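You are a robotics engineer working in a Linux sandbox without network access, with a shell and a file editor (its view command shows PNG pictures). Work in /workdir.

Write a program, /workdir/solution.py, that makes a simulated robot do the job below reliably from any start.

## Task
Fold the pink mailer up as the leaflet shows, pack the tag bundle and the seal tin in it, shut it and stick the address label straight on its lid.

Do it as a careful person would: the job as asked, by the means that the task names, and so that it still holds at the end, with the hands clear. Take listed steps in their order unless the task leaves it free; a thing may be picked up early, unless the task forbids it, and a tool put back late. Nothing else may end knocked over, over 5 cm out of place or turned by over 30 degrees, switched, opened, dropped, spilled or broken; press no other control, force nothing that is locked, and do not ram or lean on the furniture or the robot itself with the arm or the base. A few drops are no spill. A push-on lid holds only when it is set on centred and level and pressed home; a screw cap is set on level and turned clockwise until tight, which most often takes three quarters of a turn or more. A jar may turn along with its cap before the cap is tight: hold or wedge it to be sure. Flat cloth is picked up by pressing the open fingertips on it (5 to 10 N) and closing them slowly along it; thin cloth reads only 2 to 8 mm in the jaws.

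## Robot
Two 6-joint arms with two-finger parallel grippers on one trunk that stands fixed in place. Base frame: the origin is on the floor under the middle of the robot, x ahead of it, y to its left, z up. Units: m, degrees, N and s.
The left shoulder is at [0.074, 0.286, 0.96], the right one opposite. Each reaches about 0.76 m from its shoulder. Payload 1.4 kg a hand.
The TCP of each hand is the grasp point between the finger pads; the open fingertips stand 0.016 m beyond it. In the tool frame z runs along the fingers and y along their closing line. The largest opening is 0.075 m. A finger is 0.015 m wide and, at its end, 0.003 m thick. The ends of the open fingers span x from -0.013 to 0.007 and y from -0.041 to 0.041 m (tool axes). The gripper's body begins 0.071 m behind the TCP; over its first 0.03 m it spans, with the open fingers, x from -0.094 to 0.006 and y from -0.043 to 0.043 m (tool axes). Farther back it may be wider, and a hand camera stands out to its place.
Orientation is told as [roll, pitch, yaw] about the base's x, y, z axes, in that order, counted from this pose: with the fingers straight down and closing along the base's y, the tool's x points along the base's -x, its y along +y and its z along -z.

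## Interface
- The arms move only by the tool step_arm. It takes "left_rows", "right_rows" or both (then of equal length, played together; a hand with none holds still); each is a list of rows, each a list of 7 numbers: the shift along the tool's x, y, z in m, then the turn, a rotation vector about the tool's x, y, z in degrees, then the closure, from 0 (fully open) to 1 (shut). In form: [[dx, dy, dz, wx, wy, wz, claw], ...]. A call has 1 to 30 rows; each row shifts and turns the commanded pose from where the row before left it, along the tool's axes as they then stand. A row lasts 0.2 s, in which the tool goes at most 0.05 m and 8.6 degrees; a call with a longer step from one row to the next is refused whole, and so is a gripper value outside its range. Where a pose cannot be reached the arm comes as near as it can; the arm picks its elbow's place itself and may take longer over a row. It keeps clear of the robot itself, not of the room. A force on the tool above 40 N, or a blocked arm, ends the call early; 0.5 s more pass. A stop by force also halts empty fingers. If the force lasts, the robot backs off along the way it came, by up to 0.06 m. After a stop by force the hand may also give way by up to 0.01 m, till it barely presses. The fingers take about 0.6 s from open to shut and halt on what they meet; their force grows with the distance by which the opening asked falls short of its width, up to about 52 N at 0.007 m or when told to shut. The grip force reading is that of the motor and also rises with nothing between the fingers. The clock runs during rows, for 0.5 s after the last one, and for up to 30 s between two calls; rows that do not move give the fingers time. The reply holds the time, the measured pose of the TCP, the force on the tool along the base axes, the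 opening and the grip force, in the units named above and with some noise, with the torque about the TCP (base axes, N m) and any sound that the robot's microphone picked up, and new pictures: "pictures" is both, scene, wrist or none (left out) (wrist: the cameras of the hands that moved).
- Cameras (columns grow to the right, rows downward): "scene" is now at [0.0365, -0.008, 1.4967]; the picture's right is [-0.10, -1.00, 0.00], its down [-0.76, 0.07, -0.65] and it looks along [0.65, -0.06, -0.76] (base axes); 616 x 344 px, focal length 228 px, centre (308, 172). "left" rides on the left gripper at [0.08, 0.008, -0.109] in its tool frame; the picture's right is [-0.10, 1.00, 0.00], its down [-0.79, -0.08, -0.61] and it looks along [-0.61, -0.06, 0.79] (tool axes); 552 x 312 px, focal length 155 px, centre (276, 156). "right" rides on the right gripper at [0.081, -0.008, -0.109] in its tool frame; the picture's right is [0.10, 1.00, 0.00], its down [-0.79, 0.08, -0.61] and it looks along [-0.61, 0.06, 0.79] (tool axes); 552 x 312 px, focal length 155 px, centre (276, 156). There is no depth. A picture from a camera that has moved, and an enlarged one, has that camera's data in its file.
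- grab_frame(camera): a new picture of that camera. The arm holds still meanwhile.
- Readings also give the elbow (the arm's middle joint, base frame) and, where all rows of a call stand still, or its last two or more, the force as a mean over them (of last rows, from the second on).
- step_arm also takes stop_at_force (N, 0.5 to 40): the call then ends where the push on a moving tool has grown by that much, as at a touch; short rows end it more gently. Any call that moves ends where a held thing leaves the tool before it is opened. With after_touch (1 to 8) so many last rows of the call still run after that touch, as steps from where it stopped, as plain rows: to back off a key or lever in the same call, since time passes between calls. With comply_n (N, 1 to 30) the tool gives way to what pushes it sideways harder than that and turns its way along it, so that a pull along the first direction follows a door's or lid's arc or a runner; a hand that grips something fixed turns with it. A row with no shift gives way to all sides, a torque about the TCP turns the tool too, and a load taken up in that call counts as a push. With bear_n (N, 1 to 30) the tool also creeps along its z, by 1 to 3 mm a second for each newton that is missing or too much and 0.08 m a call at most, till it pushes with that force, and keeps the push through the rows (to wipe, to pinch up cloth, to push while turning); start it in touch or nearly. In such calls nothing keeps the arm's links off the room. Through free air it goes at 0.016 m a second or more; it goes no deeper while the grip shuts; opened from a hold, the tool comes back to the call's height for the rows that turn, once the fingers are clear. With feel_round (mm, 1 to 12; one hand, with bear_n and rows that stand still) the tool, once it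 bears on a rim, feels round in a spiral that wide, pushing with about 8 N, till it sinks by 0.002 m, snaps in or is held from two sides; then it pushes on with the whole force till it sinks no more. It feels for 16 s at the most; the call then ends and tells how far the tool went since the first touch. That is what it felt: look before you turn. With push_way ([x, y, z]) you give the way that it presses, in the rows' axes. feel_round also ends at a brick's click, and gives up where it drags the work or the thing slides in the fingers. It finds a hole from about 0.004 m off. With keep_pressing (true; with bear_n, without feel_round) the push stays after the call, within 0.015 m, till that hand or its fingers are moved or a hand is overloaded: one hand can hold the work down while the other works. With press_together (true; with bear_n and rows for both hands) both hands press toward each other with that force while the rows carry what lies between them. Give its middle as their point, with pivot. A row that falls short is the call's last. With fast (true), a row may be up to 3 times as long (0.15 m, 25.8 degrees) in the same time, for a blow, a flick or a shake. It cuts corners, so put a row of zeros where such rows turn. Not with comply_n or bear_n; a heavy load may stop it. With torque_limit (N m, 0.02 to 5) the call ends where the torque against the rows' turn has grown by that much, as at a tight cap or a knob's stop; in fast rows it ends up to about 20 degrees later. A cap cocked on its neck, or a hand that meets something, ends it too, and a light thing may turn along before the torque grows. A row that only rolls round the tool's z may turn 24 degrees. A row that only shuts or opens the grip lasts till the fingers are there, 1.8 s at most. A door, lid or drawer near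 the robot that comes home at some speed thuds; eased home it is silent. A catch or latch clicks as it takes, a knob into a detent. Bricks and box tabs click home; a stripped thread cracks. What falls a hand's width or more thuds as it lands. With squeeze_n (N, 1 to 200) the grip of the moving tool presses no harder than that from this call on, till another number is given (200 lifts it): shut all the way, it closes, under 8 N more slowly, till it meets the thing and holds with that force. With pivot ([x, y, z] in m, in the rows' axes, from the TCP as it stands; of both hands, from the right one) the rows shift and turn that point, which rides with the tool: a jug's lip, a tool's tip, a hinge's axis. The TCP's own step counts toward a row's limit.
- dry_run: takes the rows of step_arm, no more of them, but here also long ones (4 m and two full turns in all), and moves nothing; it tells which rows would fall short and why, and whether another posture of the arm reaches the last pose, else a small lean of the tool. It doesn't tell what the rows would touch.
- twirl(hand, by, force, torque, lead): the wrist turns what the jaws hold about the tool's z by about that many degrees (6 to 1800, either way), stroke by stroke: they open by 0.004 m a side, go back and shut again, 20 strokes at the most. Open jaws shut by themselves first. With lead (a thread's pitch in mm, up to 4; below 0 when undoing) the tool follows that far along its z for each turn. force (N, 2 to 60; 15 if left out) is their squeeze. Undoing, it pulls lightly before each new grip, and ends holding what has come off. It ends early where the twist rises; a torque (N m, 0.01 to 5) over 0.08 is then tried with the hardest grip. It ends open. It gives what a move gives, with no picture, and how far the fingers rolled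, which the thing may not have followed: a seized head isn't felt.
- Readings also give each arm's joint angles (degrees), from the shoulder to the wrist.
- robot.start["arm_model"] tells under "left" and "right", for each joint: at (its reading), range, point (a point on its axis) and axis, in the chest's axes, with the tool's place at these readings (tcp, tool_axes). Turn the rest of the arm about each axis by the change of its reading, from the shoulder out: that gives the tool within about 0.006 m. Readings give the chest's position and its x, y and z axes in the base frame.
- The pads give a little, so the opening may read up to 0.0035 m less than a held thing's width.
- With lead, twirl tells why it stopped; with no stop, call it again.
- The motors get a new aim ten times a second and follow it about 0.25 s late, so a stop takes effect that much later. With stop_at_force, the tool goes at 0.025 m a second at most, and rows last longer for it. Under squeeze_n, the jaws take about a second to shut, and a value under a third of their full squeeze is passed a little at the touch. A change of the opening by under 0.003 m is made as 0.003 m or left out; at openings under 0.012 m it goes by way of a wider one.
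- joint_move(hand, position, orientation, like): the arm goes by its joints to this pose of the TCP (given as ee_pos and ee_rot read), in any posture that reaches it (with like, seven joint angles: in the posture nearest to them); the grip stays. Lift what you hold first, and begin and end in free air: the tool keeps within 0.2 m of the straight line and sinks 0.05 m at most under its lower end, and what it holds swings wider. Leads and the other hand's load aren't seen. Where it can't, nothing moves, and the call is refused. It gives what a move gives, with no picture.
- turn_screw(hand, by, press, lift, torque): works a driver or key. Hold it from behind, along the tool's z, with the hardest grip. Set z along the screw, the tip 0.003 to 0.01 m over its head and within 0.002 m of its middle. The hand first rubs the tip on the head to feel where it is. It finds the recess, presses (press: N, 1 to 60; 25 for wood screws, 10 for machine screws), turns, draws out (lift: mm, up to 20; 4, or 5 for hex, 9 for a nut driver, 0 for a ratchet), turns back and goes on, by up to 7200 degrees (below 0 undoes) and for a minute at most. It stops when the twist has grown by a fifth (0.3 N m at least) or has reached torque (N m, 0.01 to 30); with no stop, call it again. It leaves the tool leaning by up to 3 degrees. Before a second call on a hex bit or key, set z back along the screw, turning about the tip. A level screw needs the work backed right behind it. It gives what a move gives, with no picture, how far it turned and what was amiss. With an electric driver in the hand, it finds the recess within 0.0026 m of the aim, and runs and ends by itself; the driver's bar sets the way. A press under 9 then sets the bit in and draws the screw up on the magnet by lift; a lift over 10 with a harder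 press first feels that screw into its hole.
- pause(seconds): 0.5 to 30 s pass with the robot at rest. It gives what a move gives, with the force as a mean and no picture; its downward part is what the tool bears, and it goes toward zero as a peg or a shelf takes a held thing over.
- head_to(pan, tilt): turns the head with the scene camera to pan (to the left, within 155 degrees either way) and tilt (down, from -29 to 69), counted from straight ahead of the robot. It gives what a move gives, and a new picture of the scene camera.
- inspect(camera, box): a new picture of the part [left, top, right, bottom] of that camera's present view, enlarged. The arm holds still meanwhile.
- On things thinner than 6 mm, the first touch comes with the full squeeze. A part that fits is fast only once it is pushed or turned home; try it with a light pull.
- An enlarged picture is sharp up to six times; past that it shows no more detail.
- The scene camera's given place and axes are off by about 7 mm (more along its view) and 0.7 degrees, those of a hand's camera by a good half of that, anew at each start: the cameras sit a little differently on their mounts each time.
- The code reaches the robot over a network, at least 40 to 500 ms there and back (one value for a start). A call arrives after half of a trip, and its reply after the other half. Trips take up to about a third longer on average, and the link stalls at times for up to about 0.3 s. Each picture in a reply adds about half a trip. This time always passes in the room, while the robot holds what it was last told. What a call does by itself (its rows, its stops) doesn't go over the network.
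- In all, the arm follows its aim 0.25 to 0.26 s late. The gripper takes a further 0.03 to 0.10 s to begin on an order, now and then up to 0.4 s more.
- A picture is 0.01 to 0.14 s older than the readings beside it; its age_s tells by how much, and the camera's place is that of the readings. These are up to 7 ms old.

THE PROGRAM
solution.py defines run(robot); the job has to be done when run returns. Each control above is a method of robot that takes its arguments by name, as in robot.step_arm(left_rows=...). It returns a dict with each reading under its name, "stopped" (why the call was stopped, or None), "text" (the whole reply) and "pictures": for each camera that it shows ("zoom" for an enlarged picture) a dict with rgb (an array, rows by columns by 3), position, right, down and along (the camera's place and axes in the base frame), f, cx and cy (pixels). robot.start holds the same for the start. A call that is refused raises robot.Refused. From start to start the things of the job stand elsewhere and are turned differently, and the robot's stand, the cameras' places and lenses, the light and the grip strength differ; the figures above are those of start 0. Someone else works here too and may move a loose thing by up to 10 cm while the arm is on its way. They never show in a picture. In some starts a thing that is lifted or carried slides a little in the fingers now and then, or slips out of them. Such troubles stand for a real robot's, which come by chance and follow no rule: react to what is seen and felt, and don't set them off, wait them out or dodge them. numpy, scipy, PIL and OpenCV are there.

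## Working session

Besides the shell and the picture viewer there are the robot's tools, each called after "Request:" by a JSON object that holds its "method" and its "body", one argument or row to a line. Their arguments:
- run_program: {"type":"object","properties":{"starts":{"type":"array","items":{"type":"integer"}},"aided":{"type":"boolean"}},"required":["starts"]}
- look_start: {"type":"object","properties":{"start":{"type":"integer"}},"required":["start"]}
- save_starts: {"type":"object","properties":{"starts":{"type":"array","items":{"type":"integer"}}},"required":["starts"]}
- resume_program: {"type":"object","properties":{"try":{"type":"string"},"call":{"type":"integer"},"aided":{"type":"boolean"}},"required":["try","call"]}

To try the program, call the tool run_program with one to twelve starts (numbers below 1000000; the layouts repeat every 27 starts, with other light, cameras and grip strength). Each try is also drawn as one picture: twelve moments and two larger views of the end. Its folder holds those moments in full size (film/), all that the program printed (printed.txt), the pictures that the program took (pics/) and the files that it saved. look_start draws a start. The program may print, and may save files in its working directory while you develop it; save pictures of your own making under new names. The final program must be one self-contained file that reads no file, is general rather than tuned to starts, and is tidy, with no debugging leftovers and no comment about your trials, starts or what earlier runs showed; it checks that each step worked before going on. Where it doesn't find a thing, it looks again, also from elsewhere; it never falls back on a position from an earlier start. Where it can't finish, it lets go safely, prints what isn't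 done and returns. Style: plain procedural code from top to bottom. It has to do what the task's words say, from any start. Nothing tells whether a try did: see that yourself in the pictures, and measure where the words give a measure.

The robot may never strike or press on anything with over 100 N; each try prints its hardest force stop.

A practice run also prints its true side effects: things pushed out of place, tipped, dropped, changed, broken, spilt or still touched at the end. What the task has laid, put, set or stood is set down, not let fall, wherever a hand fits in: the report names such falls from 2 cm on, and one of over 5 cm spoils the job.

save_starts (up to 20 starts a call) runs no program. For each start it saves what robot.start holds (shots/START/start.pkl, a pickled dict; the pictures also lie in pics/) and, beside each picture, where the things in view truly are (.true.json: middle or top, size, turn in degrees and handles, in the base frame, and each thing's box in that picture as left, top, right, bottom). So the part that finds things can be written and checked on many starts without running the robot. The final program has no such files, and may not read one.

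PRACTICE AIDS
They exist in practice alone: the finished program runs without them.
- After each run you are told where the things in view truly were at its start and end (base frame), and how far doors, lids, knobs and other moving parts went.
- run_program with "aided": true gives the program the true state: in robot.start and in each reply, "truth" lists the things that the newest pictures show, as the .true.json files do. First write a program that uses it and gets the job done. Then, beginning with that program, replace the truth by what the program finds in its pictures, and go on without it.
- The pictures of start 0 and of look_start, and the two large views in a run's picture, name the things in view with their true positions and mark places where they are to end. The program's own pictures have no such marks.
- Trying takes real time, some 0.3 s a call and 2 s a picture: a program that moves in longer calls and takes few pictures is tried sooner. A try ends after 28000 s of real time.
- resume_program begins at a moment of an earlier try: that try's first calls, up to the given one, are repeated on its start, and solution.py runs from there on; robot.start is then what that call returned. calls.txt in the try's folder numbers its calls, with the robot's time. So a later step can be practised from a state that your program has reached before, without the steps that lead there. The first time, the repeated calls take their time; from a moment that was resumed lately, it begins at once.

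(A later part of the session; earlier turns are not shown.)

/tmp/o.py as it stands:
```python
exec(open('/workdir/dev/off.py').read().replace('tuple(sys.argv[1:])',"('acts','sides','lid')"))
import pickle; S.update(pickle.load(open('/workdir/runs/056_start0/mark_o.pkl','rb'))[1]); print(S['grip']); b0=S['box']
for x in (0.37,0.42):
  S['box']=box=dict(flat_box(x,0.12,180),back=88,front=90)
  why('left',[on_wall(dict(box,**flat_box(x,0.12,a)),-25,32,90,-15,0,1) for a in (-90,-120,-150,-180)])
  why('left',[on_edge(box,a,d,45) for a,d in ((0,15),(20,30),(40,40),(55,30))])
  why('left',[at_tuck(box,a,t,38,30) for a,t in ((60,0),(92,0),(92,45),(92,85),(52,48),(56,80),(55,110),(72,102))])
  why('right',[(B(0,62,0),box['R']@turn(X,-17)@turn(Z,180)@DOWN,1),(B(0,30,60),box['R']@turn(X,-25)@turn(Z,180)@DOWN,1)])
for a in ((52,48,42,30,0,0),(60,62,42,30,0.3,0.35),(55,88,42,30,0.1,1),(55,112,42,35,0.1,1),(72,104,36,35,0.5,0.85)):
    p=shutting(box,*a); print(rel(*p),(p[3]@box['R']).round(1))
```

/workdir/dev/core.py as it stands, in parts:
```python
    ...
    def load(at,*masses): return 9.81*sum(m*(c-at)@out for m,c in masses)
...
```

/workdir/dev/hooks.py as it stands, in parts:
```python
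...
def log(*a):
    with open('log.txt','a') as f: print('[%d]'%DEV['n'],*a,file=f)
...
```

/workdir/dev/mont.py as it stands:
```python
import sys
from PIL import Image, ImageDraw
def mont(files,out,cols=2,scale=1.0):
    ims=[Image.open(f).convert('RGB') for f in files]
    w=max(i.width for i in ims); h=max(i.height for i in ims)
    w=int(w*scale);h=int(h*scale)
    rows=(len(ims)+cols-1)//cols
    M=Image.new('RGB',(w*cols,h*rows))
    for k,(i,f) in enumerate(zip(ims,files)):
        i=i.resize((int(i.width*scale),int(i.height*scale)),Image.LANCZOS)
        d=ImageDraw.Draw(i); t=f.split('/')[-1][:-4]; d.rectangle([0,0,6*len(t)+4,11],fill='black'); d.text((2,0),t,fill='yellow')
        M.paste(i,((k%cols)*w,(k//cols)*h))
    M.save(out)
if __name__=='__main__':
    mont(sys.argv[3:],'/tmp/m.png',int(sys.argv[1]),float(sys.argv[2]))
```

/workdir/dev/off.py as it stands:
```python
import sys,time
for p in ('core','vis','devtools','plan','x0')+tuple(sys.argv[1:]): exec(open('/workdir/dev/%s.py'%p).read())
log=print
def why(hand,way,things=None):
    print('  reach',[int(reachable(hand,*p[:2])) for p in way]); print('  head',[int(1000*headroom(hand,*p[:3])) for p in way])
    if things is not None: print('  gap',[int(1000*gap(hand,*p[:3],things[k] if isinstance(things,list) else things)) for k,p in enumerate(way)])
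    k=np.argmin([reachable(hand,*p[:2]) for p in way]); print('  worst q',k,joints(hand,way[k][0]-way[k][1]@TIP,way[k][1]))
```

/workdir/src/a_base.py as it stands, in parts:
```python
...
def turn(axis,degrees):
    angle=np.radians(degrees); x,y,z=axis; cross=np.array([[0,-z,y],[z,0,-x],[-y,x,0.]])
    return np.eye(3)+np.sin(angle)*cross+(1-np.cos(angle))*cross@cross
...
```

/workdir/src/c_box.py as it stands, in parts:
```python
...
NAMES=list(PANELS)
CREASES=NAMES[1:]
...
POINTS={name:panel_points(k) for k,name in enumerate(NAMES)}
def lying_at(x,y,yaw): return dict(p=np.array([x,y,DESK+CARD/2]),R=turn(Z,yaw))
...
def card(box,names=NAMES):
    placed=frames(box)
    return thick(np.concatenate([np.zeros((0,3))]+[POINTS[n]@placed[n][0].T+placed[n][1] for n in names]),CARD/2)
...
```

```bash
cd /workdir; f(){ cut -c1-140 runs/089_start$1/log.txt | grep -v '^  \+[~^F]\|sight\|held thing' | awk -F'[][]' -v a=$2 -v b=$3 '$2>=a && $2<=b' | grep -v 'push the mailer\|== slide'; }; echo 11; f 11 60 250 | sed 's/^\[\([0-9]*\)\] */\1 /' | cut -c1-110; echo 5; f 5 204 234; tail -c 600 runs/089_start5/calls.txt
```

```text
11
70 look (457 32 -88 t0) 0.76 T(455 35 751 -88 t0) 
70 flaws 10 [-1.267 -0.823  1.992] [0.463 1.727 1.021]
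71 head [-3.679  3.618 -6.773 -0.092 -0.274 -0.666] {'agreeing': 159, 'share': 0.62109375, 'doubt': array([0.0
73 survey label [ 0.7   -0.237] 180 1.49 ([0.709, -0.234], -179.0) edge -0.009 0.335
75 look (447 34 -89 t0) 0.76 T(455 35 751 -88 t0) 
75 #### back  t=128 real=185
75 == lift the lid
75 nudge right now 11.6 (135+81j) to (421+132j) -92.0
84 nudge right lag [ 6 -1 -2] push 3.4
87 look (463 59 -97 t0) 0.76 T(472 59 751 -96 t0)  RBE ?/9
87 nudge right now 13.1 (135+81j) to (451+160j) -100.0
95 nudge right lag [ 6  1 -3] push 3.5
98 look (483 78 -103 t0) 0.77 T(490 80 751 -103 t0) 
98 nudge left now 15.6 (-108+209j) to (402+49j) -91.0
108 nudge left lag [2 1 2] push 3.2
111 look (428 5 -80 t0) 0.84 T(435 5 751 -79 t0) 
111 nudge right now 11.3 (205+48j) to (411+105j) -81.0
120 nudge right lag [ 1 -9  0] push 2.9
123 look (475 74 -101 t0) 0.78 T(481 76 751 -100 t0) 
123 nudge right now 14.5 (118+106j) to (438+163j) -113.0
132 nudge right lag [ 3  1 -3] push 3.9
135 poor look 0.51 T(484 80 751 -102 t0)  front ?/18 RW ?/7 RG ?/11
136 look (477 79 -102 t0) 0.79 T(484 80 751 -102 t0) 
136 nudge left now 14.8 (-92+215j) to (411+64j) -86.0
145 nudge left lag [0 3 2] push 2.0
148 look (429 17 -82 t0) 0.83 T(436 18 751 -82 t0) 
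148 nudge right now 10.8 (135+81j) to (391+112j) -85.0
157 nudge right lag [ -3 -21  -1] push 5.3
160 poor look 0.14 T(522 129 751 -118 t0)  front 0/18 back ?/10 RBE ?/12 RL ?/-12 LFE 0/-24 LW ?/-8 LR ?/-13 L
162 look (517 127 -118 t0) 0.80 T(522 129 751 -118 t0) 
162 nudge left now 20.7 (-123+104j) to (452+114j) -99.0
171 nudge left lag [-2  1  3] push 2.8
174 look (475 98 -106 t0) 0.78 T(481 100 751 -105 t0) 
174 nudge left now 14.7 (-158+53j) to (432+94j) -85.0
183 nudge left lag [-2  2  1] push 2.2
186 look (457 83 -100 t0) 0.80 T(464 85 751 -100 t0) 
186 nudge left now 12.3 (-177+52j) to (420+73j) -80.0
195 nudge left lag [0 8 1] push 2.5
198 look (424 38 -86 t0) 0.82 T(430 39 751 -85 t0) 
198 nudge right now 9.5 (135+81j) to (401+106j) -88.0
207 nudge right lag [ -3 -10  -1] push 4.2
210 look (487 115 -111 t0) 0.77 T(496 117 751 -111 t0)  lid ?/-8
210 nudge left now 16.6 (-108+209j) to (403+98j) -99.0
219 nudge left lag [0 1 3] push 2.9
222 look (424 44 -87 t0) 0.80 T(430 45 751 -86 t0) 
222 nudge right now 9.3 (135+81j) to (403+112j) -89.0
231 nudge right lag [ -5 -10  -1] push 4.5
234 poor look 0.63 T(495 119 751 -111 t0)  front 0/11 back ?/8 lid ?/-8 RBE ?/12
235 look (486 117 -112 t0) 0.79 T(495 119 751 -111 t0) 
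235 nudge left now 16.5 (-108+209j) to (402+100j) -100.0
245 nudge left lag [0 5 3] push 1.9
248 look (421 44 -86 t0) 0.84 T(427 44 751 -86 t0) 
248 SNAG could not slide the blank to the desk's edge
249 look (421 43 -86 t0) 0.82 T(427 44 751 -86 t0) 
249 == lift the lid
249 nudge right now 9.1 (135+81j) to (399+111j) -89.0
5
[204]   look (409 130 -80 t0) 0.85 T(409 136 751 -79 t0)  back 29 LG 12/7
[204] #### half  t=346 real=507
[204] == raise the back wall
[204] hold the mailer cost 4.4
[204] bend the back wall over cost 1.2
[210]     hold right lag [3 3 5] push 15.0
[217]     bend left lag [ 1 -3  2] push 2.3
[218]     peek T(409 136 751 -79 t0)  back 106 lid 7 LG 12
[223]   look (410 130 -80 t0) 0.86 T(409 136 751 -79 t0)  back 56 LG 12/0
[223] #### front  t=400 real=605
[223] == raise the front wall
[223] tip the mailer cost 0.1
[227]   stopped: stopped in row 13 (left hand): the force on the tool passed its limit at 40 N (the reading
[227] STOP []
[227] SNAG the arms were stopped: stopped in row 13 (left hand): the force on the tool passed its limit at 40 N (the readings are from after
[232] poor look 0.46 T(429 140 795 -79 t51)  front 1/64 LG 12/0
[234]   look (408 130 -80 t0) 0.46 T(429 140 795 -79 t51)  front 1/64 LG 12/0
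[234] #### over  t=422 real=644
[234] == stand the back wall up
[234] hold the mailer cost 8.5
[234] bend the back wall over cost 29.4
[234] SNAG found no room to bend the back wall over
12 367.9 s step_arm
213 368.8 s step_arm
214 374.9 s step_arm
215 376.0 s step_arm
216 377.0 s step_arm
217 382.7 s pause
218 382.8 s inspect
219 387.9 s step_arm
220 389.4 s step_arm
221 393.3 s step_arm
222 399.9 s step_arm
223 400.1 s inspect
224 409.0 s step_arm
225 410.0 s step_arm
226 410.9 s step_arm
227 414.1 s step_arm
228 415.2 s step_arm
229 419.5 s step_arm
230 420.7 s step_arm
231 422.0 s step_arm
232 422.1 s inspect
233 423.6 s grab_frame
234 424.1 s inspect
235 430.3 s inspect
236 431.6 s grab_frame
237 432.1 s inspect
238 437.9 s inspect
239 442.6 s inspect
240 447.7 s inspect
```

```bash
cd /workdir; D=runs/089_start11; python3 dev/mont.py 3 0.8 $D/v073*room* $D/v087* $D/v123* $D/v160* $D/v210* $D/v222*; cat src/g_room.py | head -60
```

```text
#= Finding the things on the desk
BOARD_TOP=DESK+0.009
FEEDER_TOP=BOARD_TOP+0.075
def rectangle(left,right,near,far): return np.array([(left,near),(right,near),(right,far),(left,far)])/1000
def disc(radius): return np.array([turn(Z,a)[:2,0] for a in range(0,360,15)])*radius/1000
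def grid(centre,half,cell,z):
    steps=np.arange(-round(half/cell),round(half/cell)+1)*cell
    return np.dstack(np.broadcast_arrays(centre[0]+steps[:,None],centre[1]+steps,z))
def overhead(cam,image,points):
    """What an image of this camera shows at a grid of points."""
    uv=project(cam,points).astype('f4'); fine=np.linalg.norm(uv[len(uv)//2,1+len(uv)//2]-uv[len(uv)//2,len(uv)//2])
    return cv2.remap(blur(image.astype('f4'),max(0.3,fine/2.5)),uv,None,cv2.INTER_LINEAR)
def stencil(outline,hole,yaw,cell,size):
    """A kernel that averages over an outline, without its hole."""
    mask=np.zeros((2*size+1,2*size+1),'u1')
    for corners,value in ((outline,255),(hole,0)):
        if corners is not None: cv2.fillPoly(mask,[np.round(((corners@turn(Z,yaw)[:2,:2].T/cell*(1-0.5*cell/np.abs(corners).max())+size)[:,::-1])*16).astype('i4')],value,cv2.LINE_AA,4)
    return (mask/mask.sum()).astype('f4')
def colours(cam):
    """Maps of the white, pale, dark and teal parts of a picture, whatever the light."""
    red,blue,light=tints(cam['rgb']); wood=cam['wood']>0.5
    warmth,usual=(np.percentile((red-blue)[wood],70),np.median(light[wood])) if wood.mean()>0.03 else (0.38,115)
    white=ramp(warmth-red+blue,0.2,0.34)*ramp(light/usual,0.8,1.25)*(1-cam['pink'])
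    pale=ramp(-red-blue,-0.14,-0.09)*ramp(red,-0.06,0)*(1-cam['wood'])*ramp(light/usual,0.4,0.7)
    return dict(white=white,pale=pale,dark=ramp(-light/usual,-0.85,-0.6),teal=ramp(-red,0.02,0.14)*ramp(-blue,-0.16,-0.08))
# Each thing's symmetry, and its looks from above as (colour, weight, outline, hole).
LOOKS={'label':(360,[('white',1,rectangle(-30,30,-42.5,42.5),None),('white',-0.6,rectangle(-38,38,-50,50),rectangle(-30,30,-42.5,42.5)),('dark',0.7,rectangle(-58,58,-16,98),rectangle(-32,32,-44,44))]),
'tag bundle':(180,[('white',1.3,rectangle(-38,38,-21,21),None),('white',-1.3,rectangle(-46,46,-29,29),rectangle(-38,38,-21,21))]),
'seal tin':(1,[('teal',2.2,disc(21),None),('teal',-2.2,disc(32),disc(23))])}
LOOKS['stuck label']=(180,[(colour,1.3*np.sign(weight),*area) for colour,weight,*area in LOOKS['label'][1][:2]])
LOOKS['packed tag bundle']=(180,[('pale',*layer[1:]) for layer in LOOKS['tag bundle'][1]])
def search(name,cam,centre,half,cell,yaws):
    layers=LOOKS[name][1]; size=int(max(np.linalg.norm(layer[2],axis=1).max() for layer in layers)/cell)+2; points=grid(centre,half+size*cell,cell,centre[2])
    maps=colours(cam); views={colour:overhead(cam,maps[colour],points) for colour,*_ in layers}; points=points[size:-size,size:-size]; options=[]
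    for yaw in yaws:
        score=sum(weight*cv2.matchTemplate(views[colour],stencil(outline,hole,yaw,cell,size),cv2.TM_CCORR) for colour,weight,outline,hole in layers)
        score=blur(score,0.002/cell); options.append((-score.max(),dict(p=points.reshape(-1,3)[score.argmax()],R=turn(Z,yaw),score=score.max())))
    return cheapest(options)[1]
def locate(name,cam,centre,half):
    """The place near centre that looks most like this thing, with a score near 1 if it is there."""
    symmetry=LOOKS[name][0]; rough=search(name,cam,centre,half,0.003,range(0,symmetry,10))
    return search(name,cam,rough['p'],0.008,0.001,heading(rough['R'])+np.arange(-9,10,1.5)*(symmetry>1) if symmetry>1 else [0])
def placed(thing,points): return thing['p']+points@thing['R'].T
def block(xs,ys,zs): return np.array([(x,y,z) for x in xs for y in ys for z in zs],float)/1000
def place_feeder(label):
    """Note the feeder, which stands under the label's inner end, and the label's sticky free end."""
    sides=np.linspace(-60,60,9); points=block(sides,sides+41,(0,-20,-40,-60)); shell=(np.abs(points[:,:2]-[0,0.041]).max(1)>0.059)|(points[:,2]==0)
    end=np.r_[block(range(-36,37,12),[-26],[0]),block(range(-30,31,10),[-42],[0])]
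    S['label']=label; S['feeder']=thick(placed(label,points[shell]),0.002); S['room']=np.r_[S['fixed'],S['feeder'],thick(placed(label,end),0.003)]
def front_edge(cam):
    """The desk's front edge, as its inward normal and that normal's product with its points."""
    light=tints(cam['rgb'])[2]; top=cam['wood']*ramp(light/np.median(light[cam['wood']>0.5]),0.55,0.75)
    points=grid((0.45,0),0.45,0.002,DESK)[50:250,50::3]; wood,pink=overhead(cam,top,points),overhead(cam,cam['pink'],points); found=[]
    for j in range(wood.shape[1]):
        i=np.argmax(np.convolve(wood[:,j],np.ones(15)/15,'valid')>0.8)
        if i>10 and pink[i-10:i+5,j].mean()<0.2 and wood[i-10:i-4,j].max()<0.3: found.append(points[i+8,j]-X*0.002*(wood[i-6:i+9,j].sum()-0.5))
    if len(found)<12: raise RuntimeError('found no edge of the desk')
    found=np.array(found); pairs=np.random.default_rng(0).integers(len(found),size=(200,2))
    normals=[unit(np.cross(found[max(pair)]-found[min(pair)],Z)) for pair in pairs if pair[0]!=pair[1]]; starts=[found[a] for a,b in pairs if a!=b]
    on_line=max((np.abs((found-start)@normal)<0.003 for normal,start in zip(normals,starts)),key=np.sum)Traceback (most recent call last):
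  File "/workdir/dev/mont.py", line 15, in <module>
    mont(sys.argv[3:],'/tmp/m.png',int(sys.argv[1]),float(sys.argv[2]))
    ~~~~^^^^^^^^^^^^^^^^^^^^^^^^^^^^^^^^^^^^^^^^^^^^^^^^^^^^^^^^^^^^^^^
  File "/workdir/dev/mont.py", line 4, in mont
    ims=[Image.open(f).convert('RGB') for f in files]
         ~~~~~~~~~~^^^
    fp = builtins.open(filename, "rb")
FileNotFoundError: [Errno 2] No such file or directory: 'runs/089_start11/v073*room*'
```

View /tmp/m.png

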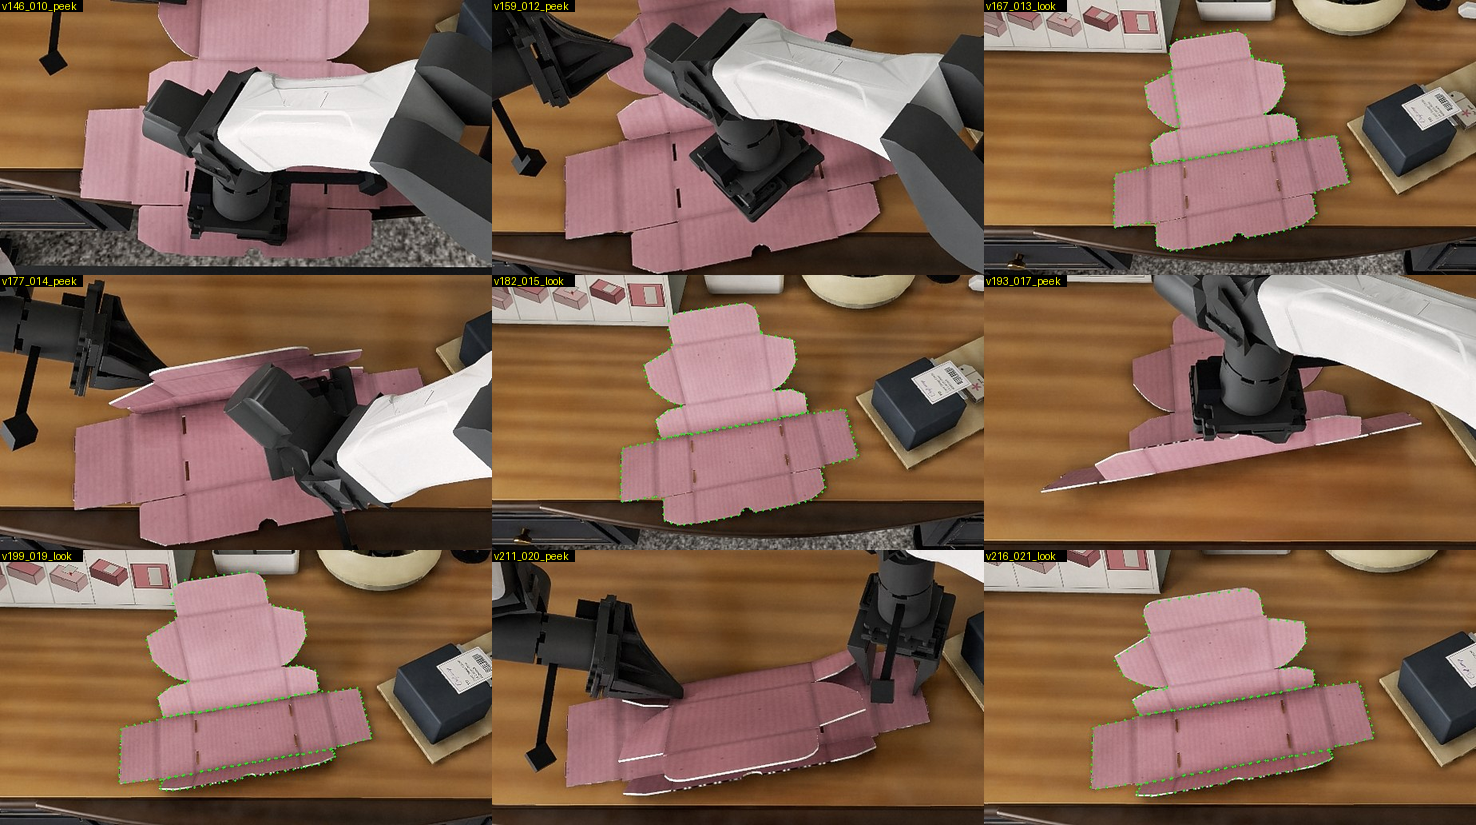

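```bash
cd /workdir; D=runs/089_start11; python3 dev/mont.py 3 0.75 $D/v*room* $D/v087* $D/v123* $D/v160* $D/v210* $D/v222*; tail -n +61 src/g_room.py
```

```text
    slope,at=np.polyfit(found[on_line,1],found[on_line,0],1); normal=unit([1,-slope,0])
    # A dark moulding carries the top on beyond the veneer.
    return normal,normal[0]*at-0.057
def inside_edge(points): return points@S['edge'][0]-S['edge'][1]
def map_desk(cam):
    """Note how much room each place on the desk has, and where things stand in the hands' way."""
    points=grid((0.4,0),0.7,0.005,DESK); label=S['label']; local=(points-label['p'])@label['R']
    bare=(overhead(cam,cam['wood'],points)>0.4)|(overhead(cam,cv2.dilate(silhouette(frames(S['box']),cam),np.ones((7,7))),points)>0.1)|(inside_edge(points)<0.2)
    board=(np.abs(local[...,0])<0.087)&(np.abs(local[...,1]+0.045)<0.162); clutter=cv2.morphologyEx((~bare).astype('u1'),cv2.MORPH_OPEN,np.ones((4,4)))>0
    # The board's things hide the desk behind them, but nothing stands there.
    shade=np.zeros(cam['pink'].shape,'u1'); corners=placed(label,np.r_[block((-90,90),(-210,120),(-84,-55)),block((-65,65),(-45,105),[0])])
    cv2.fillConvexPoly(shade,cv2.convexHull(project(cam,corners).astype('i4')),1); clutter&=overhead(cam,cv2.dilate(shade,np.ones((5,5))),points)<0.1
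    S['space']=distance_transform_edt(~(clutter|board))*0.005
    rim=points[(np.abs(distance_transform_edt(clutter)-3)<0.5)&(np.abs(points[...,1])<0.62)&(points[...,0]<0.82)]; rim=rim[np.unique(np.round(rim/0.035),axis=0,return_index=True)[1]]
    S['fixed']=np.concatenate([thick(rim+Z*z+X*0.2*z,0.02) for z in (0.02,0.07,0.12,0.17,0.22)])
    place_feeder(label)
def space(places):
    """The distance to the nearest thing on the desk, from places given as x + iy."""
    return sample(S['space'],np.stack([places.imag+0.7,places.real+0.3],-1)/0.005)
def snapshot(centre=None,half=0.):
    """A picture of the head camera: all of it, or enlarged to what lies within half of centre."""
    if centre is None: picture=S['robot'].grab_frame(camera='scene')['pictures']['scene']
    else: picture=enlarged(centre,half)
    cam=shifted(camera(picture),*S['head flaw'])
    return prepared(dict(cam,robot=robot_in(cam)))
def robot_in(cam):
    """A generous mask of where the arms and their mounting plate show in a picture."""
    mask=np.zeros(cam['rgb'].shape[:2],'u1'); cv2.fillConvexPoly(mask,project(cam,block((60,160),(-450,450),[865])[[0,1,3,2]]).astype('i4'),1)
    for hand in HANDS:
        balls=shape(hand,*where(hand),S[hand]['claw']); sizes=cam['f']*(balls[:,3]*1.4+0.016)/np.maximum((balls[:,:3]-cam['p'])@cam['R'][:,2],0.1)
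        for (u,v),size in zip(np.clip(project(cam,balls[:,:3]),-9999,9999),sizes): cv2.circle(mask,(int(u),int(v)),int(size),1,-1)
    return mask
def enlarged(centre,half):
    cam=S['head']; height,width=cam['rgb'].shape[:2]; tall=np.clip(cam['f']*half/((centre-cam['p'])@cam['R'][:,2]),height/12,height/2); size=np.array([tall*width/height,tall])
    middle=np.clip(project(cam,centre),size,[width,height]-size)
    return S['robot'].inspect(camera='scene',box=[int(v) for v in (*(middle-size),*(middle+size))])['pictures']['zoom']
def middle_of(box,cam):
    """Where to point the head camera, and how widely, to see all of the mailer."""
    points=card(box)[:,:3]; uv=project(cam,points); low,high=uv.min(0),uv.max(0); depth=(box['p']-cam['p'])@cam['R'][:,2]
    return cam['p']+depth*cam['R']@[*((low+high)/2-cam['centre'])/cam['f'],1],max((high-low)*[0.56,1])/2*depth/cam['f']+0.045
def find_mailer(box,cam):
    """Where on the desk a mailer in this state lies, from a wide picture."""
    points=grid((0.42,0.05),0.5,0.005,DESK); pink=cv2.morphologyEx((overhead(cam,cam['pink'],points)>0.5).astype('u1'),cv2.MORPH_OPEN,np.ones((5,5)))
    count,patches,sizes,_=cv2.connectedComponentsWithStats(pink)
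    if count<2: raise RuntimeError('cannot see the mailer')
    centre=points[patches==1+sizes[1:,cv2.CC_STAT_AREA].argmax()].mean(0); box=dict(box,p=box['p']*Z+centre*[1,1,0])
    options=[refined(state,cam,[0.03,0.03,8,0.01]+[0.01]*len(CREASES),(6,4,3))[0] for state in best_places(box,cam,0.16,range(0,360,5))[:6]]
    return max(options,key=lambda state:likeness(state,cam))Traceback (most recent call last):
  File "/workdir/dev/mont.py", line 15, in <module>
    mont(sys.argv[3:],'/tmp/m.png',int(sys.argv[1]),float(sys.argv[2]))
    ~~~~^^^^^^^^^^^^^^^^^^^^^^^^^^^^^^^^^^^^^^^^^^^^^^^^^^^^^^^^^^^^^^^
  File "/workdir/dev/mont.py", line 4, in mont
    ims=[Image.open(f).convert('RGB') for f in files]
         ~~~~~~~~~~^^^
    fp = builtins.open(filename, "rb")
FileNotFoundError: [Errno 2] No such file or directory: 'runs/089_start11/v160*'
```

View /tmp/m.png

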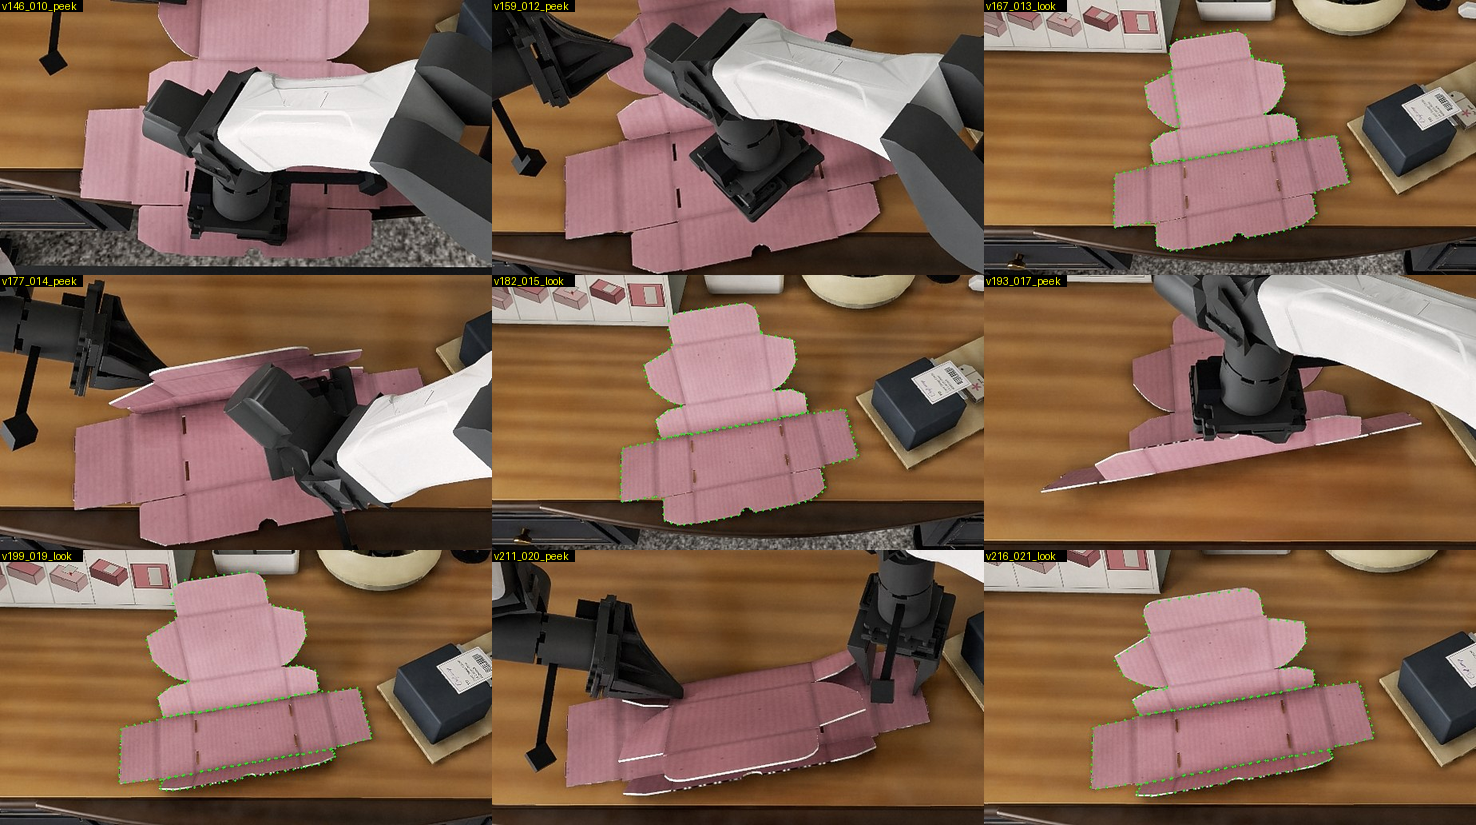

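```bash
cd /workdir; sed -i 's/ims=\[Image.open(f).convert(.RGB.) for f in files\]/import os; files=[f for f in files if os.path.exists(f)]; ims=[Image.open(f).convert("RGB") for f in files]/' dev/mont.py; D=runs/089_start11; python3 dev/mont.py 3 0.7 $D/v*room* $D/v087* $D/v123* $D/v162* $D/v210* $D/v222* && echo ok
```

```text
ok
```

View /tmp/m.png

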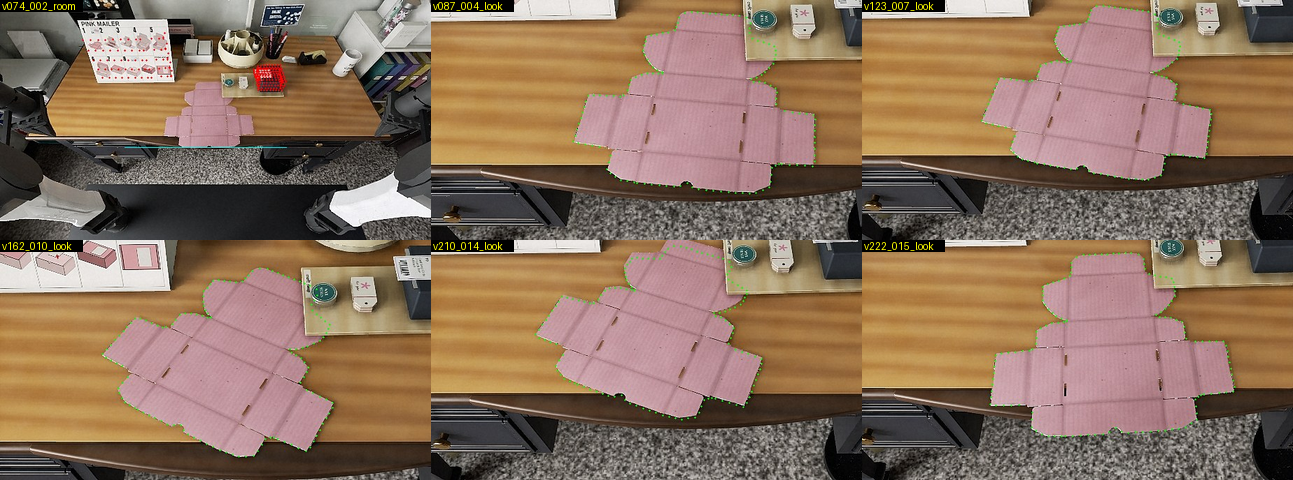

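```bash
cd /workdir; ls shots | tr '\n' ' '; cat > /tmp/t.py <<'E'
exec(open('/workdir/dev/o.py').read())
for s in sorted(map(int,os.listdir('shots'))):
    T={}
    for f in glob.glob('shots/%d/pics/*.true.json'%s):
        j=json.load(open(f)); j=j if isinstance(j,list) else j.get('things',j.get('truth'))
        for t in j: T[t['name']]=t
    m=T.get('pink mailer'); l=T.get('address label')
    if not(m and l): print(s,'?',list(T)[:5]); continue
    g=lambda t:np.array(t.get('centre',t.get('middle')))
    box=dict(lying_at(*g(m)[:2],m['yaw']),**dict.fromkeys(CREASES,0)); P=card(box)[:,:3]; loc=(P-g(l))@turn(Z,l['yaw'])
    d=np.maximum(np.abs(loc[:,0])-0.085,np.abs(loc[:,1]+0.045)-0.16); own=np.concatenate([[n]*len(POINTS[n]) for n in NAMES])
    print(s,g(m)[:2],m['yaw'],'gap %d'%(d.min()*1000),set(own[d<0].tolist()) or '',end=' | ' if d.min()>0 else '\n')
E
python3 /tmp/t.py
```

```text
0 1 10 11 12 13 14 15 16 17 18 19 2 20 21 22 23 24 25 26 27 28 3 4 5 6 7 8 9 0 [0.428 0.124] -103.0 gap 38  | 1 [0.473 0.279] -24.0 gap 126  | 2 [0.4   0.095] -115.0 gap 30  | 3 [0.44  0.185] -89.0 gap 52  | 4 [0.462 0.206] -123.0 gap 40  | 5 [0.468 0.205] -88.0 gap 91  | 6 [0.457 0.295] -67.0 gap 45  | 7 [0.415 0.256] -106.0 gap 88  | 8 [0.343 0.175] -96.0 gap 22  | 9 [0.466 0.095] -59.0 gap 2  | 10 [0.363 0.185] -104.0 gap 28  | 11 ? ['pink mailer', 'tag bundle', 'pink mailer inside', 'seal tin', 'pink mailer front wall']
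12 [0.377 0.214] -128.0 gap 89  | 13 [0.398 0.198] -128.0 gap 30  | 14 [0.464 0.089] -75.0 gap 23  | 15 [0.342 0.173] -91.0 gap 47  | 16 [0.445 0.118] -119.0 gap 66  | 17 [0.377 0.166] -164.0 gap 30  | 18 [0.355 0.01 ] -105.0 gap 20  | 19 [0.473 0.228] -83.0 gap 52  | 20 [0.333 0.152] -107.0 gap 40  | 21 [0.441 0.218] -87.0 gap 46  | 22 [0.442 0.269] -21.0 gap 104  | 23 [0.474 0.174] -103.0 gap 67  | 24 [0.443 0.227] -105.0 gap 51  | 25 [0.433 0.135] -70.0 gap 68  | 26 [0.504 0.099] 4.0 gap 157  | 27 [0.428 0.124] -103.0 gap 38  | 28 [0.473 0.279] -24.0 gap 126  | 
```

```bash
cd /workdir; cat > dev/f.sh <<'E'
#!/bin/bash
# usage: f.sh RUN START from to
cut -c1-${C:-130} /workdir/runs/$1_start$2/log.txt | grep -v '^  \+[~^F]\|sight\|held thing' | awk -F'[][]' -v a=$3 -v b=$4 '$2>=a && $2<=b' | grep -v 'push the mailer\|== slide\|nudge' | sed 's/^\[\([0-9]*\)\] */\1 /'
E
chmod +x dev/f.sh; echo 6; dev/f.sh 089 6 160 200; echo 10; dev/f.sh 089 10 98 176; echo 3; dev/f.sh 089 3 130 182; python3 dev/mont.py 4 0.6 runs/089_start6/v1[89]* runs/089_start10/v10[1-9]* runs/089_start10/v11[0-3]* | head; ls runs/089_start6/v1[89]* runs/089_start10/v10[1-9]* runs/089_start10/v11[0-3]* | wc -l
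```

```text
6
163 look (452 251 -89 t0) 0.84 T(436 259 751 -88 t0) 
163 flaws 10 [-2.898  2.607  7.238] [ 6.586  2.785 -4.871]
164 head [ 36.612 -15.85   -5.549  -0.543  -0.976  -1.826] {'agreeing': 166, 'share': 0.6561264822134387, 'doubt': array([0.001,
166 survey label [ 0.58  -0.099] 37 1.42 ([0.572, -0.084], 38.0) edge -0.022 0.352
168 look (453 245 -89 t0) 0.88 T(436 259 751 -88 t0) 
168 #### back  t=261 real=369
168 == lift the lid
180 look (417 225 -89 t0) 0.86 T(401 237 751 -88 t0) 
180 pinch the wing cost 4.7
180 tilt the blank cost 0.0
187 tilted [-1.7    3.632  6.69  18.11 ]
187 seesaw T(392 242 771 -83 t21)  front -5
187 seesaw right lag [-2  3  5] push 1.5
187 pinch the wing cost 4.7
191 grip left left wing [-0.098  0.182  0.   ] opening 0.0012
192 peek T(393 243 766 -82 t16)  front -10 LG 36
197 look (416 219 -81 t-6) 0.77 T(395 232 754 -80 t4)  back 5/0 lid 8 LFE ?/9 LG 34
197 SNAG the wing slipped out
10
100 look (266 134 -90 t0) 0.84 T(270 134 751 -90 t0) 
100 pinch the wing cost 7.5
100 tilt the blank cost 8.2
107 tilted [ 2.496  1.317  0.184 -0.852]
107 seesaw T(270 134 752 -90 t0) 
107 seesaw right lag [ 1  0 -3] push 1.5
109 tilted [ 0.507  0.32   0.008 -0.942]
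109 seesaw T(270 134 753 -90 t0)  front -4
109 seesaw right lag [ 1  1 -5] push 1.5
111 tilted [ 0.589 -0.061  0.133 -0.08 ]
111 seesaw T(270 134 754 -90 t1)  front -4
111 seesaw right lag [ 1  2 -7] push 1.5
113 tilted [ 0.044  0.802 -0.008  3.837]
113 seesaw T(269 134 760 -90 t5)  front -4
113 seesaw right lag [ 1  4 -8] push 1.5
113 SNAG the blank did not tilt over the edge
116 look (267 134 -89 t0) 0.86 T(270 134 751 -90 t0) 
116 == lift the lid
128 look (262 130 -89 t0) 0.84 T(265 130 751 -90 t0) 
128 pinch the wing cost 7.5
128 tilt the blank cost 7.9
135 tilted [-21.637  -2.755  -7.179  23.346]
135 seesaw T(237 122 773 -96 t25) 
135 seesaw right lag [1 2 3] push 1.5
135 pinch the wing cost 7.5
138 grip left left wing [-0.098  0.182  0.   ] opening 0.001
139 peek T(239 123 766 -96 t17)  lid 5 LG 29
144 look (373 171 -79 t-2) 0.89 T(379 170 754 -80 t2)  front ?/7 back 7/19 lid 10/0 LG 31
144 hold the blank cost 0.0
149 hold right lag [ 3 -5 -1] push 15.0
151 peek T(377 170 751 -79 t0)  back 42 lid 12 LG 33
159 look (372 170 -79 t0) 0.82 T(378 170 751 -80 t0)  back 17/30 lid ?/-17 LG 16/26
159 #### half  t=266 real=424
159 == raise the back wall
159 hold the mailer cost 2.2
159 bend the back wall over cost 24.0
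164 hold right lag [-4  2  3] push 15.0
170 bend left lag [-1  4  9] push 0.9
171 peek T(377 168 766 -79 t7)  lid 7 LG 17
176 look (372 171 -78 t0) 0.87 T(376 169 751 -79 t0)  back 58/64 LG 16/25
176 #### front  t=317 real=521
176 == raise the front wall
176 tip the mailer cost 0.1
3
135 look (385 137 -80 t0) 0.86 T(374 143 751 -79 t0)  back 33/37 LG 13/25
135 #### half  t=285 real=450
135 == raise the back wall
135 hold the mailer cost 2.2
135 bend the back wall over cost 1.1
140 hold right lag [-2 -1  4] push 15.0
145 bend left lag [-3  6  3] push 0.9
146 peek T(374 143 751 -79 t0)  back 27
151 look (386 137 -80 t0) 0.85 T(374 143 751 -79 t0)  back 26/30 LG 13/0
151 == raise the back wall
151 hold the mailer cost 2.2
151 bend the back wall over cost 1.1
156 hold right lag [-3  1  4] push 15.0
161 bend left lag [-5 11  4] push 0.9
162 peek T(378 145 751 -81 t0)  back 24
167 look (389 138 -82 t0) 0.86 T(378 145 751 -81 t0)  back 25/32 lid ?/-12 LG 13/0
167 == raise the back wall
167 hold the mailer cost 2.2
167 bend the back wall over cost 1.9
171 hold right lag [-2  1  4] push 15.0
176 bend left lag [-5  5  4] push 0.9
177 peek T(377 144 751 -81 t0)  back 109 lid 7 LG 13
182 look (389 138 -81 t0) 0.85 T(377 144 751 -81 t0)  back 57 LG 13/0
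182 #### front  t=437 real=726
182 == raise the front wall
182 tip the mailer cost 0.1
8
```

View /tmp/m.png

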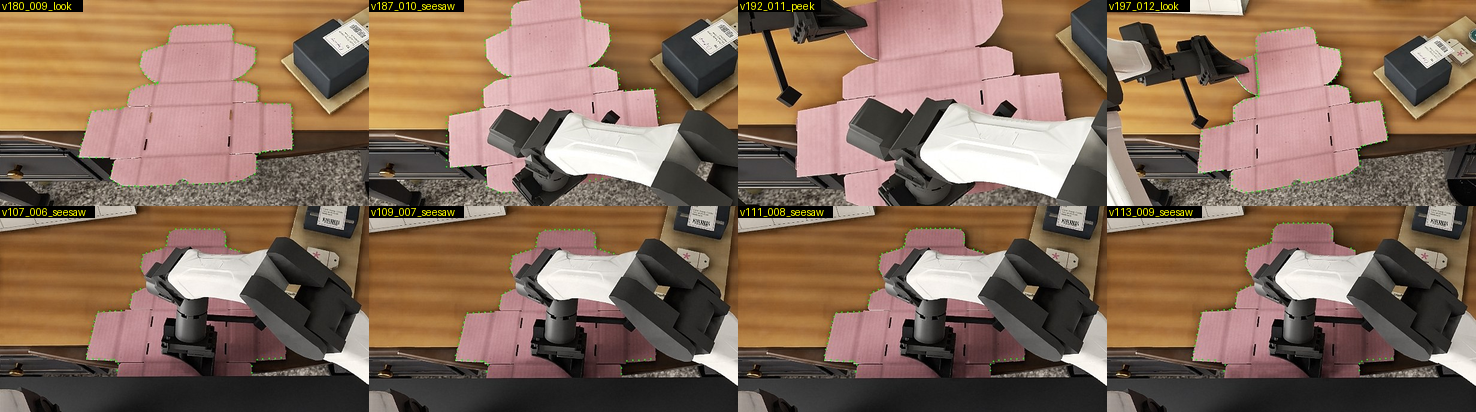

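```bash
cd /workdir; for r in 088 089; do for d in runs/${r}_start*; do echo -n "$(basename $d) "; grep 'survey' $d/log.txt | tail -1 | sed 's/.*edge/edge/' | tr '\n' ' '; grep -B1 -m1 'pinch the wing' $d/log.txt | head -1 | sed 's/.*look//' | cut -c1-46| tr '\n' ' '; grep 'seesaw T' $d/log.txt | sed 's/.*seesaw T//; s/front.*//' | tr -d '\n'; grep '\] head' $d/log.txt | tail -1 | sed 's/.*head/ head/' | cut -c1-32; done; done 2>&1 | grep 089; cat src/f_cal.py
```

```text
089_start1 edge -0.002 0.295  (371 166 -87 t0) 0.93 T(366 169 751 -86 t0)  (366 169 753 -86 t1)  (365 169 765 -86 t10)  (358 170 783 -86 t24)   head [-1.151 10.286 -8.519  0.1
089_start10 edge 0.014 0.19  (266 134 -90 t0) 0.84 T(270 134 751 -90 t0)  (270 134 752 -90 t0) (270 134 753 -90 t0)  (270 134 754 -90 t1)  (269 134 760 -90 t5)  (237 122 773 -96 t25)  head [ 3.29  12.686 -6.332  0.0
089_start11 edge -0.009 0.335  head [-3.679  3.618 -6.773 -0.0
089_start2 edge 0.009 0.234  (295 128 -91 t0) 0.84 T(304 126 751 -91 t0)  (301 127 765 -90 t13)  (298 128 774 -90 t23)   head [-8.057 -8.607 -1.55  -0.2
089_start3 edge -0.011 0.252  (320 155 -89 t0) 0.89 T(307 160 751 -88 t0)  (303 160 771 -88 t17)  (297 162 778 -86 t26)   head [-1.982 -4.198  9.362  0.3
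089_start4 edge 0.007 0.344  (410 216 -91 t0) 0.69 T(409 217 751 -91 t0)  (404 219 770 -90 t17)  (401 219 775 -90 t22)   head [-4.472 -2.958 -2.601 -0.7
089_start5 edge -0.011 0.339  (417 133 -90 t0) 0.86 T(418 139 751 -89 t0)  (417 139 758 -89 t5)  (415 139 770 -89 t14)  (411 140 780 -89 t22)   head [-2.495 -2.991  1.751  0.1
089_start6 edge -0.022 0.352  (417 225 -89 t0) 0.86 T(401 237 751 -88 t0)  (392 242 771 -83 t21)   head [ 36.612 -15.85   -5.549  
089_start7 edge 0.023 0.296  (363 217 -88 t0) 0.92 T(366 209 751 -89 t0)  (363 209 767 -89 t12)  (357 209 783 -89 t26)   head [-1.635 12.574 -2.125 -1.2
089_start8 edge 0.026 0.246  (312 144 -87 t0) 0.88 T(313 138 751 -88 t0)  (309 138 771 -88 t15)  (305 139 778 -87 t22)   head [ 2.129 -7.751 -7.373 -1.2
#= Finding the arms' flaws
def hand_camera(view,flaws):
    """The camera of a view, placed as the flawed arm truly holds it."""
    hand,cam=view['hand'],view['cam']; tip,R=view['reading']; true_tip,true_R=tip_pose(hand,true_joints(hand,joints(hand,tip,R),flaws,view['sense']))
    return dict(cam,p=true_tip+true_R@((cam['p']-tip)@R+flaws[10:13]),R=true_R@rotation(flaws[13:])@R.T@cam['R'])
def flaws_from(views,box):
    """Both arms' flaws and the blank's true place, from the hand cameras' views of the blank."""
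    centre=spot(box,'base',0,50); usual=np.r_[USUAL_FLAWS,USUAL_FLAWS,0,0,0]; spread=np.r_[FLAW_SPREAD,FLAW_SPREAD,0.008,0.008,0.8]; x=np.zeros(len(usual))
    def parts(x):
        values=usual+x*spread
        return dict(left=values[:16],right=values[16:32]),np.r_[values[32:34],0,0,0,values[34]]
    def errors(x,seen):
        flaws,drift=parts(x); found=[x]
        for view,cam,doubt in seen:
            cam,expected=shifted(cam,drift,centre),hand_camera(view,flaws[view['hand']]); R=cam['R']@expected['R'].T
            found.append(np.r_[cam['p']+R@(centre-expected['p'])-centre,rotation_vector(R)]/doubt)
        return np.concatenate(found)
    for reaches in ((20,12,12,8,4,3),(8,5,3,3)):
        flaws,drift=parts(x); seen=[]
        for view in views:
            cam=shifted(hand_camera(view,flaws[view['hand']]),-drift,centre)
            if not x.any(): cam=dict(cam,p=cam['p']+box['p']-best_places(box,cam,0.05,[0])[0]['p'])
            change,quality=fit(lambda change:(box,shifted(cam,change,centre)),np.zeros(6),[0.015]*3+[4]*3,reaches)
            if quality['agreeing']>50: seen.append((view,shifted(cam,change,centre),np.hypot(quality['doubt']/2,[0.0012]*3+[0.3]*3)))
        x=least_squares(errors,x,args=(seen,),loss='cauchy',f_scale=3,max_nfev=12).x
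    flaws,drift=parts(x); sound=np.abs(errors(x,seen)[len(x):]).reshape(-1,6).max(1)<5
    counts=[sum(ok for ok,(view,*_) in zip(sound,seen) if view['hand']==hand) for hand in HANDS]
    return flaws,dict(box,p=centre+turn(Z,drift[5])@(box['p']-centre)+drift[:3],R=turn(Z,drift[5])@box['R']),min(counts)
def viewpoints(hand,centre,count,slant=25):
    """Stances of widely differing joint angles from which the hand's camera looks down on a place."""
    chance=np.random.default_rng(0); things=thinned(np.r_[around(hand),raised(card(S['box']))])
    for steep,far in ((0.72,0.32),(0.6,0.38),(0.45,0.46)):
        axes=STANCES[chance.integers(len(STANCES),size=6000)]; sight=axes@turn(Y,-slant)[:,2]
        tips=centre-sight*chance.uniform(0.22,far,(len(axes),1))-axes@[0.08,0,-0.125]+chance.normal(0,0.03,sight.shape)
        fine=(sight[:,2]<-steep)&(tips[:,2]>DESK+0.07)&(reachable(hand,tips,axes)>10); tips,axes=tips[fine],axes[fine]
        if fine.any(): fine=(headroom(hand,tips,axes,0)>0.05)&(gap(hand,tips,axes,0,things)>0.05); tips,axes=tips[fine],axes[fine]
        if len(tips)>=3*count: break
    if len(tips)<count: raise RuntimeError('the %s hand cannot look from there'%hand)
    rays=centre-tips-axes@[0.08,0,-0.125]; q=joints(hand,tips,axes)*[2,1.5,1,1,1,0.6]; chosen=[np.argmin(rays[:,2]/np.linalg.norm(rays,axis=1)+np.abs(q[:,5])/1000)]
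    while len(chosen)<count: chosen.append(cdist(q,q[chosen]).min(1).argmax())
    return [(tips[k],axes[k],0) for k in chosen]
def hand_view(hand):
    """A picture of a hand's camera, with the readings that go with it."""
    wait(0.5); picture=S['robot'].grab_frame(camera=hand)['pictures'][hand]
    return dict(hand=hand,reading=reading(hand),sense=S[hand]['sense'],cam=prepared(camera(picture)))
def seen_by(hand): return hand_camera(hand_view(hand),S[hand]['flaws'])
def rest_head(box):
    """Find how the head camera truly sits, given where the blank truly lies."""
    S['head flaw']=(np.zeros(6),Z); cam=snapshot(*middle_of(box,S['head'])); centre=spot(box,'base',0,50)
    near=best_places(box,cam,0.06,[0])[0]; first=np.r_[box['p']-near['p'],0,0,0]
    change,quality=fit(lambda change:(box,shifted(cam,change,centre)),first,[0.03]*3+[2]*3,(12,12,8,5,3,3))
    S['head flaw']=(change,centre); log('head',change*[1e3,1e3,1e3,1,1,1],quality)
    return quality['share']>0.6
```

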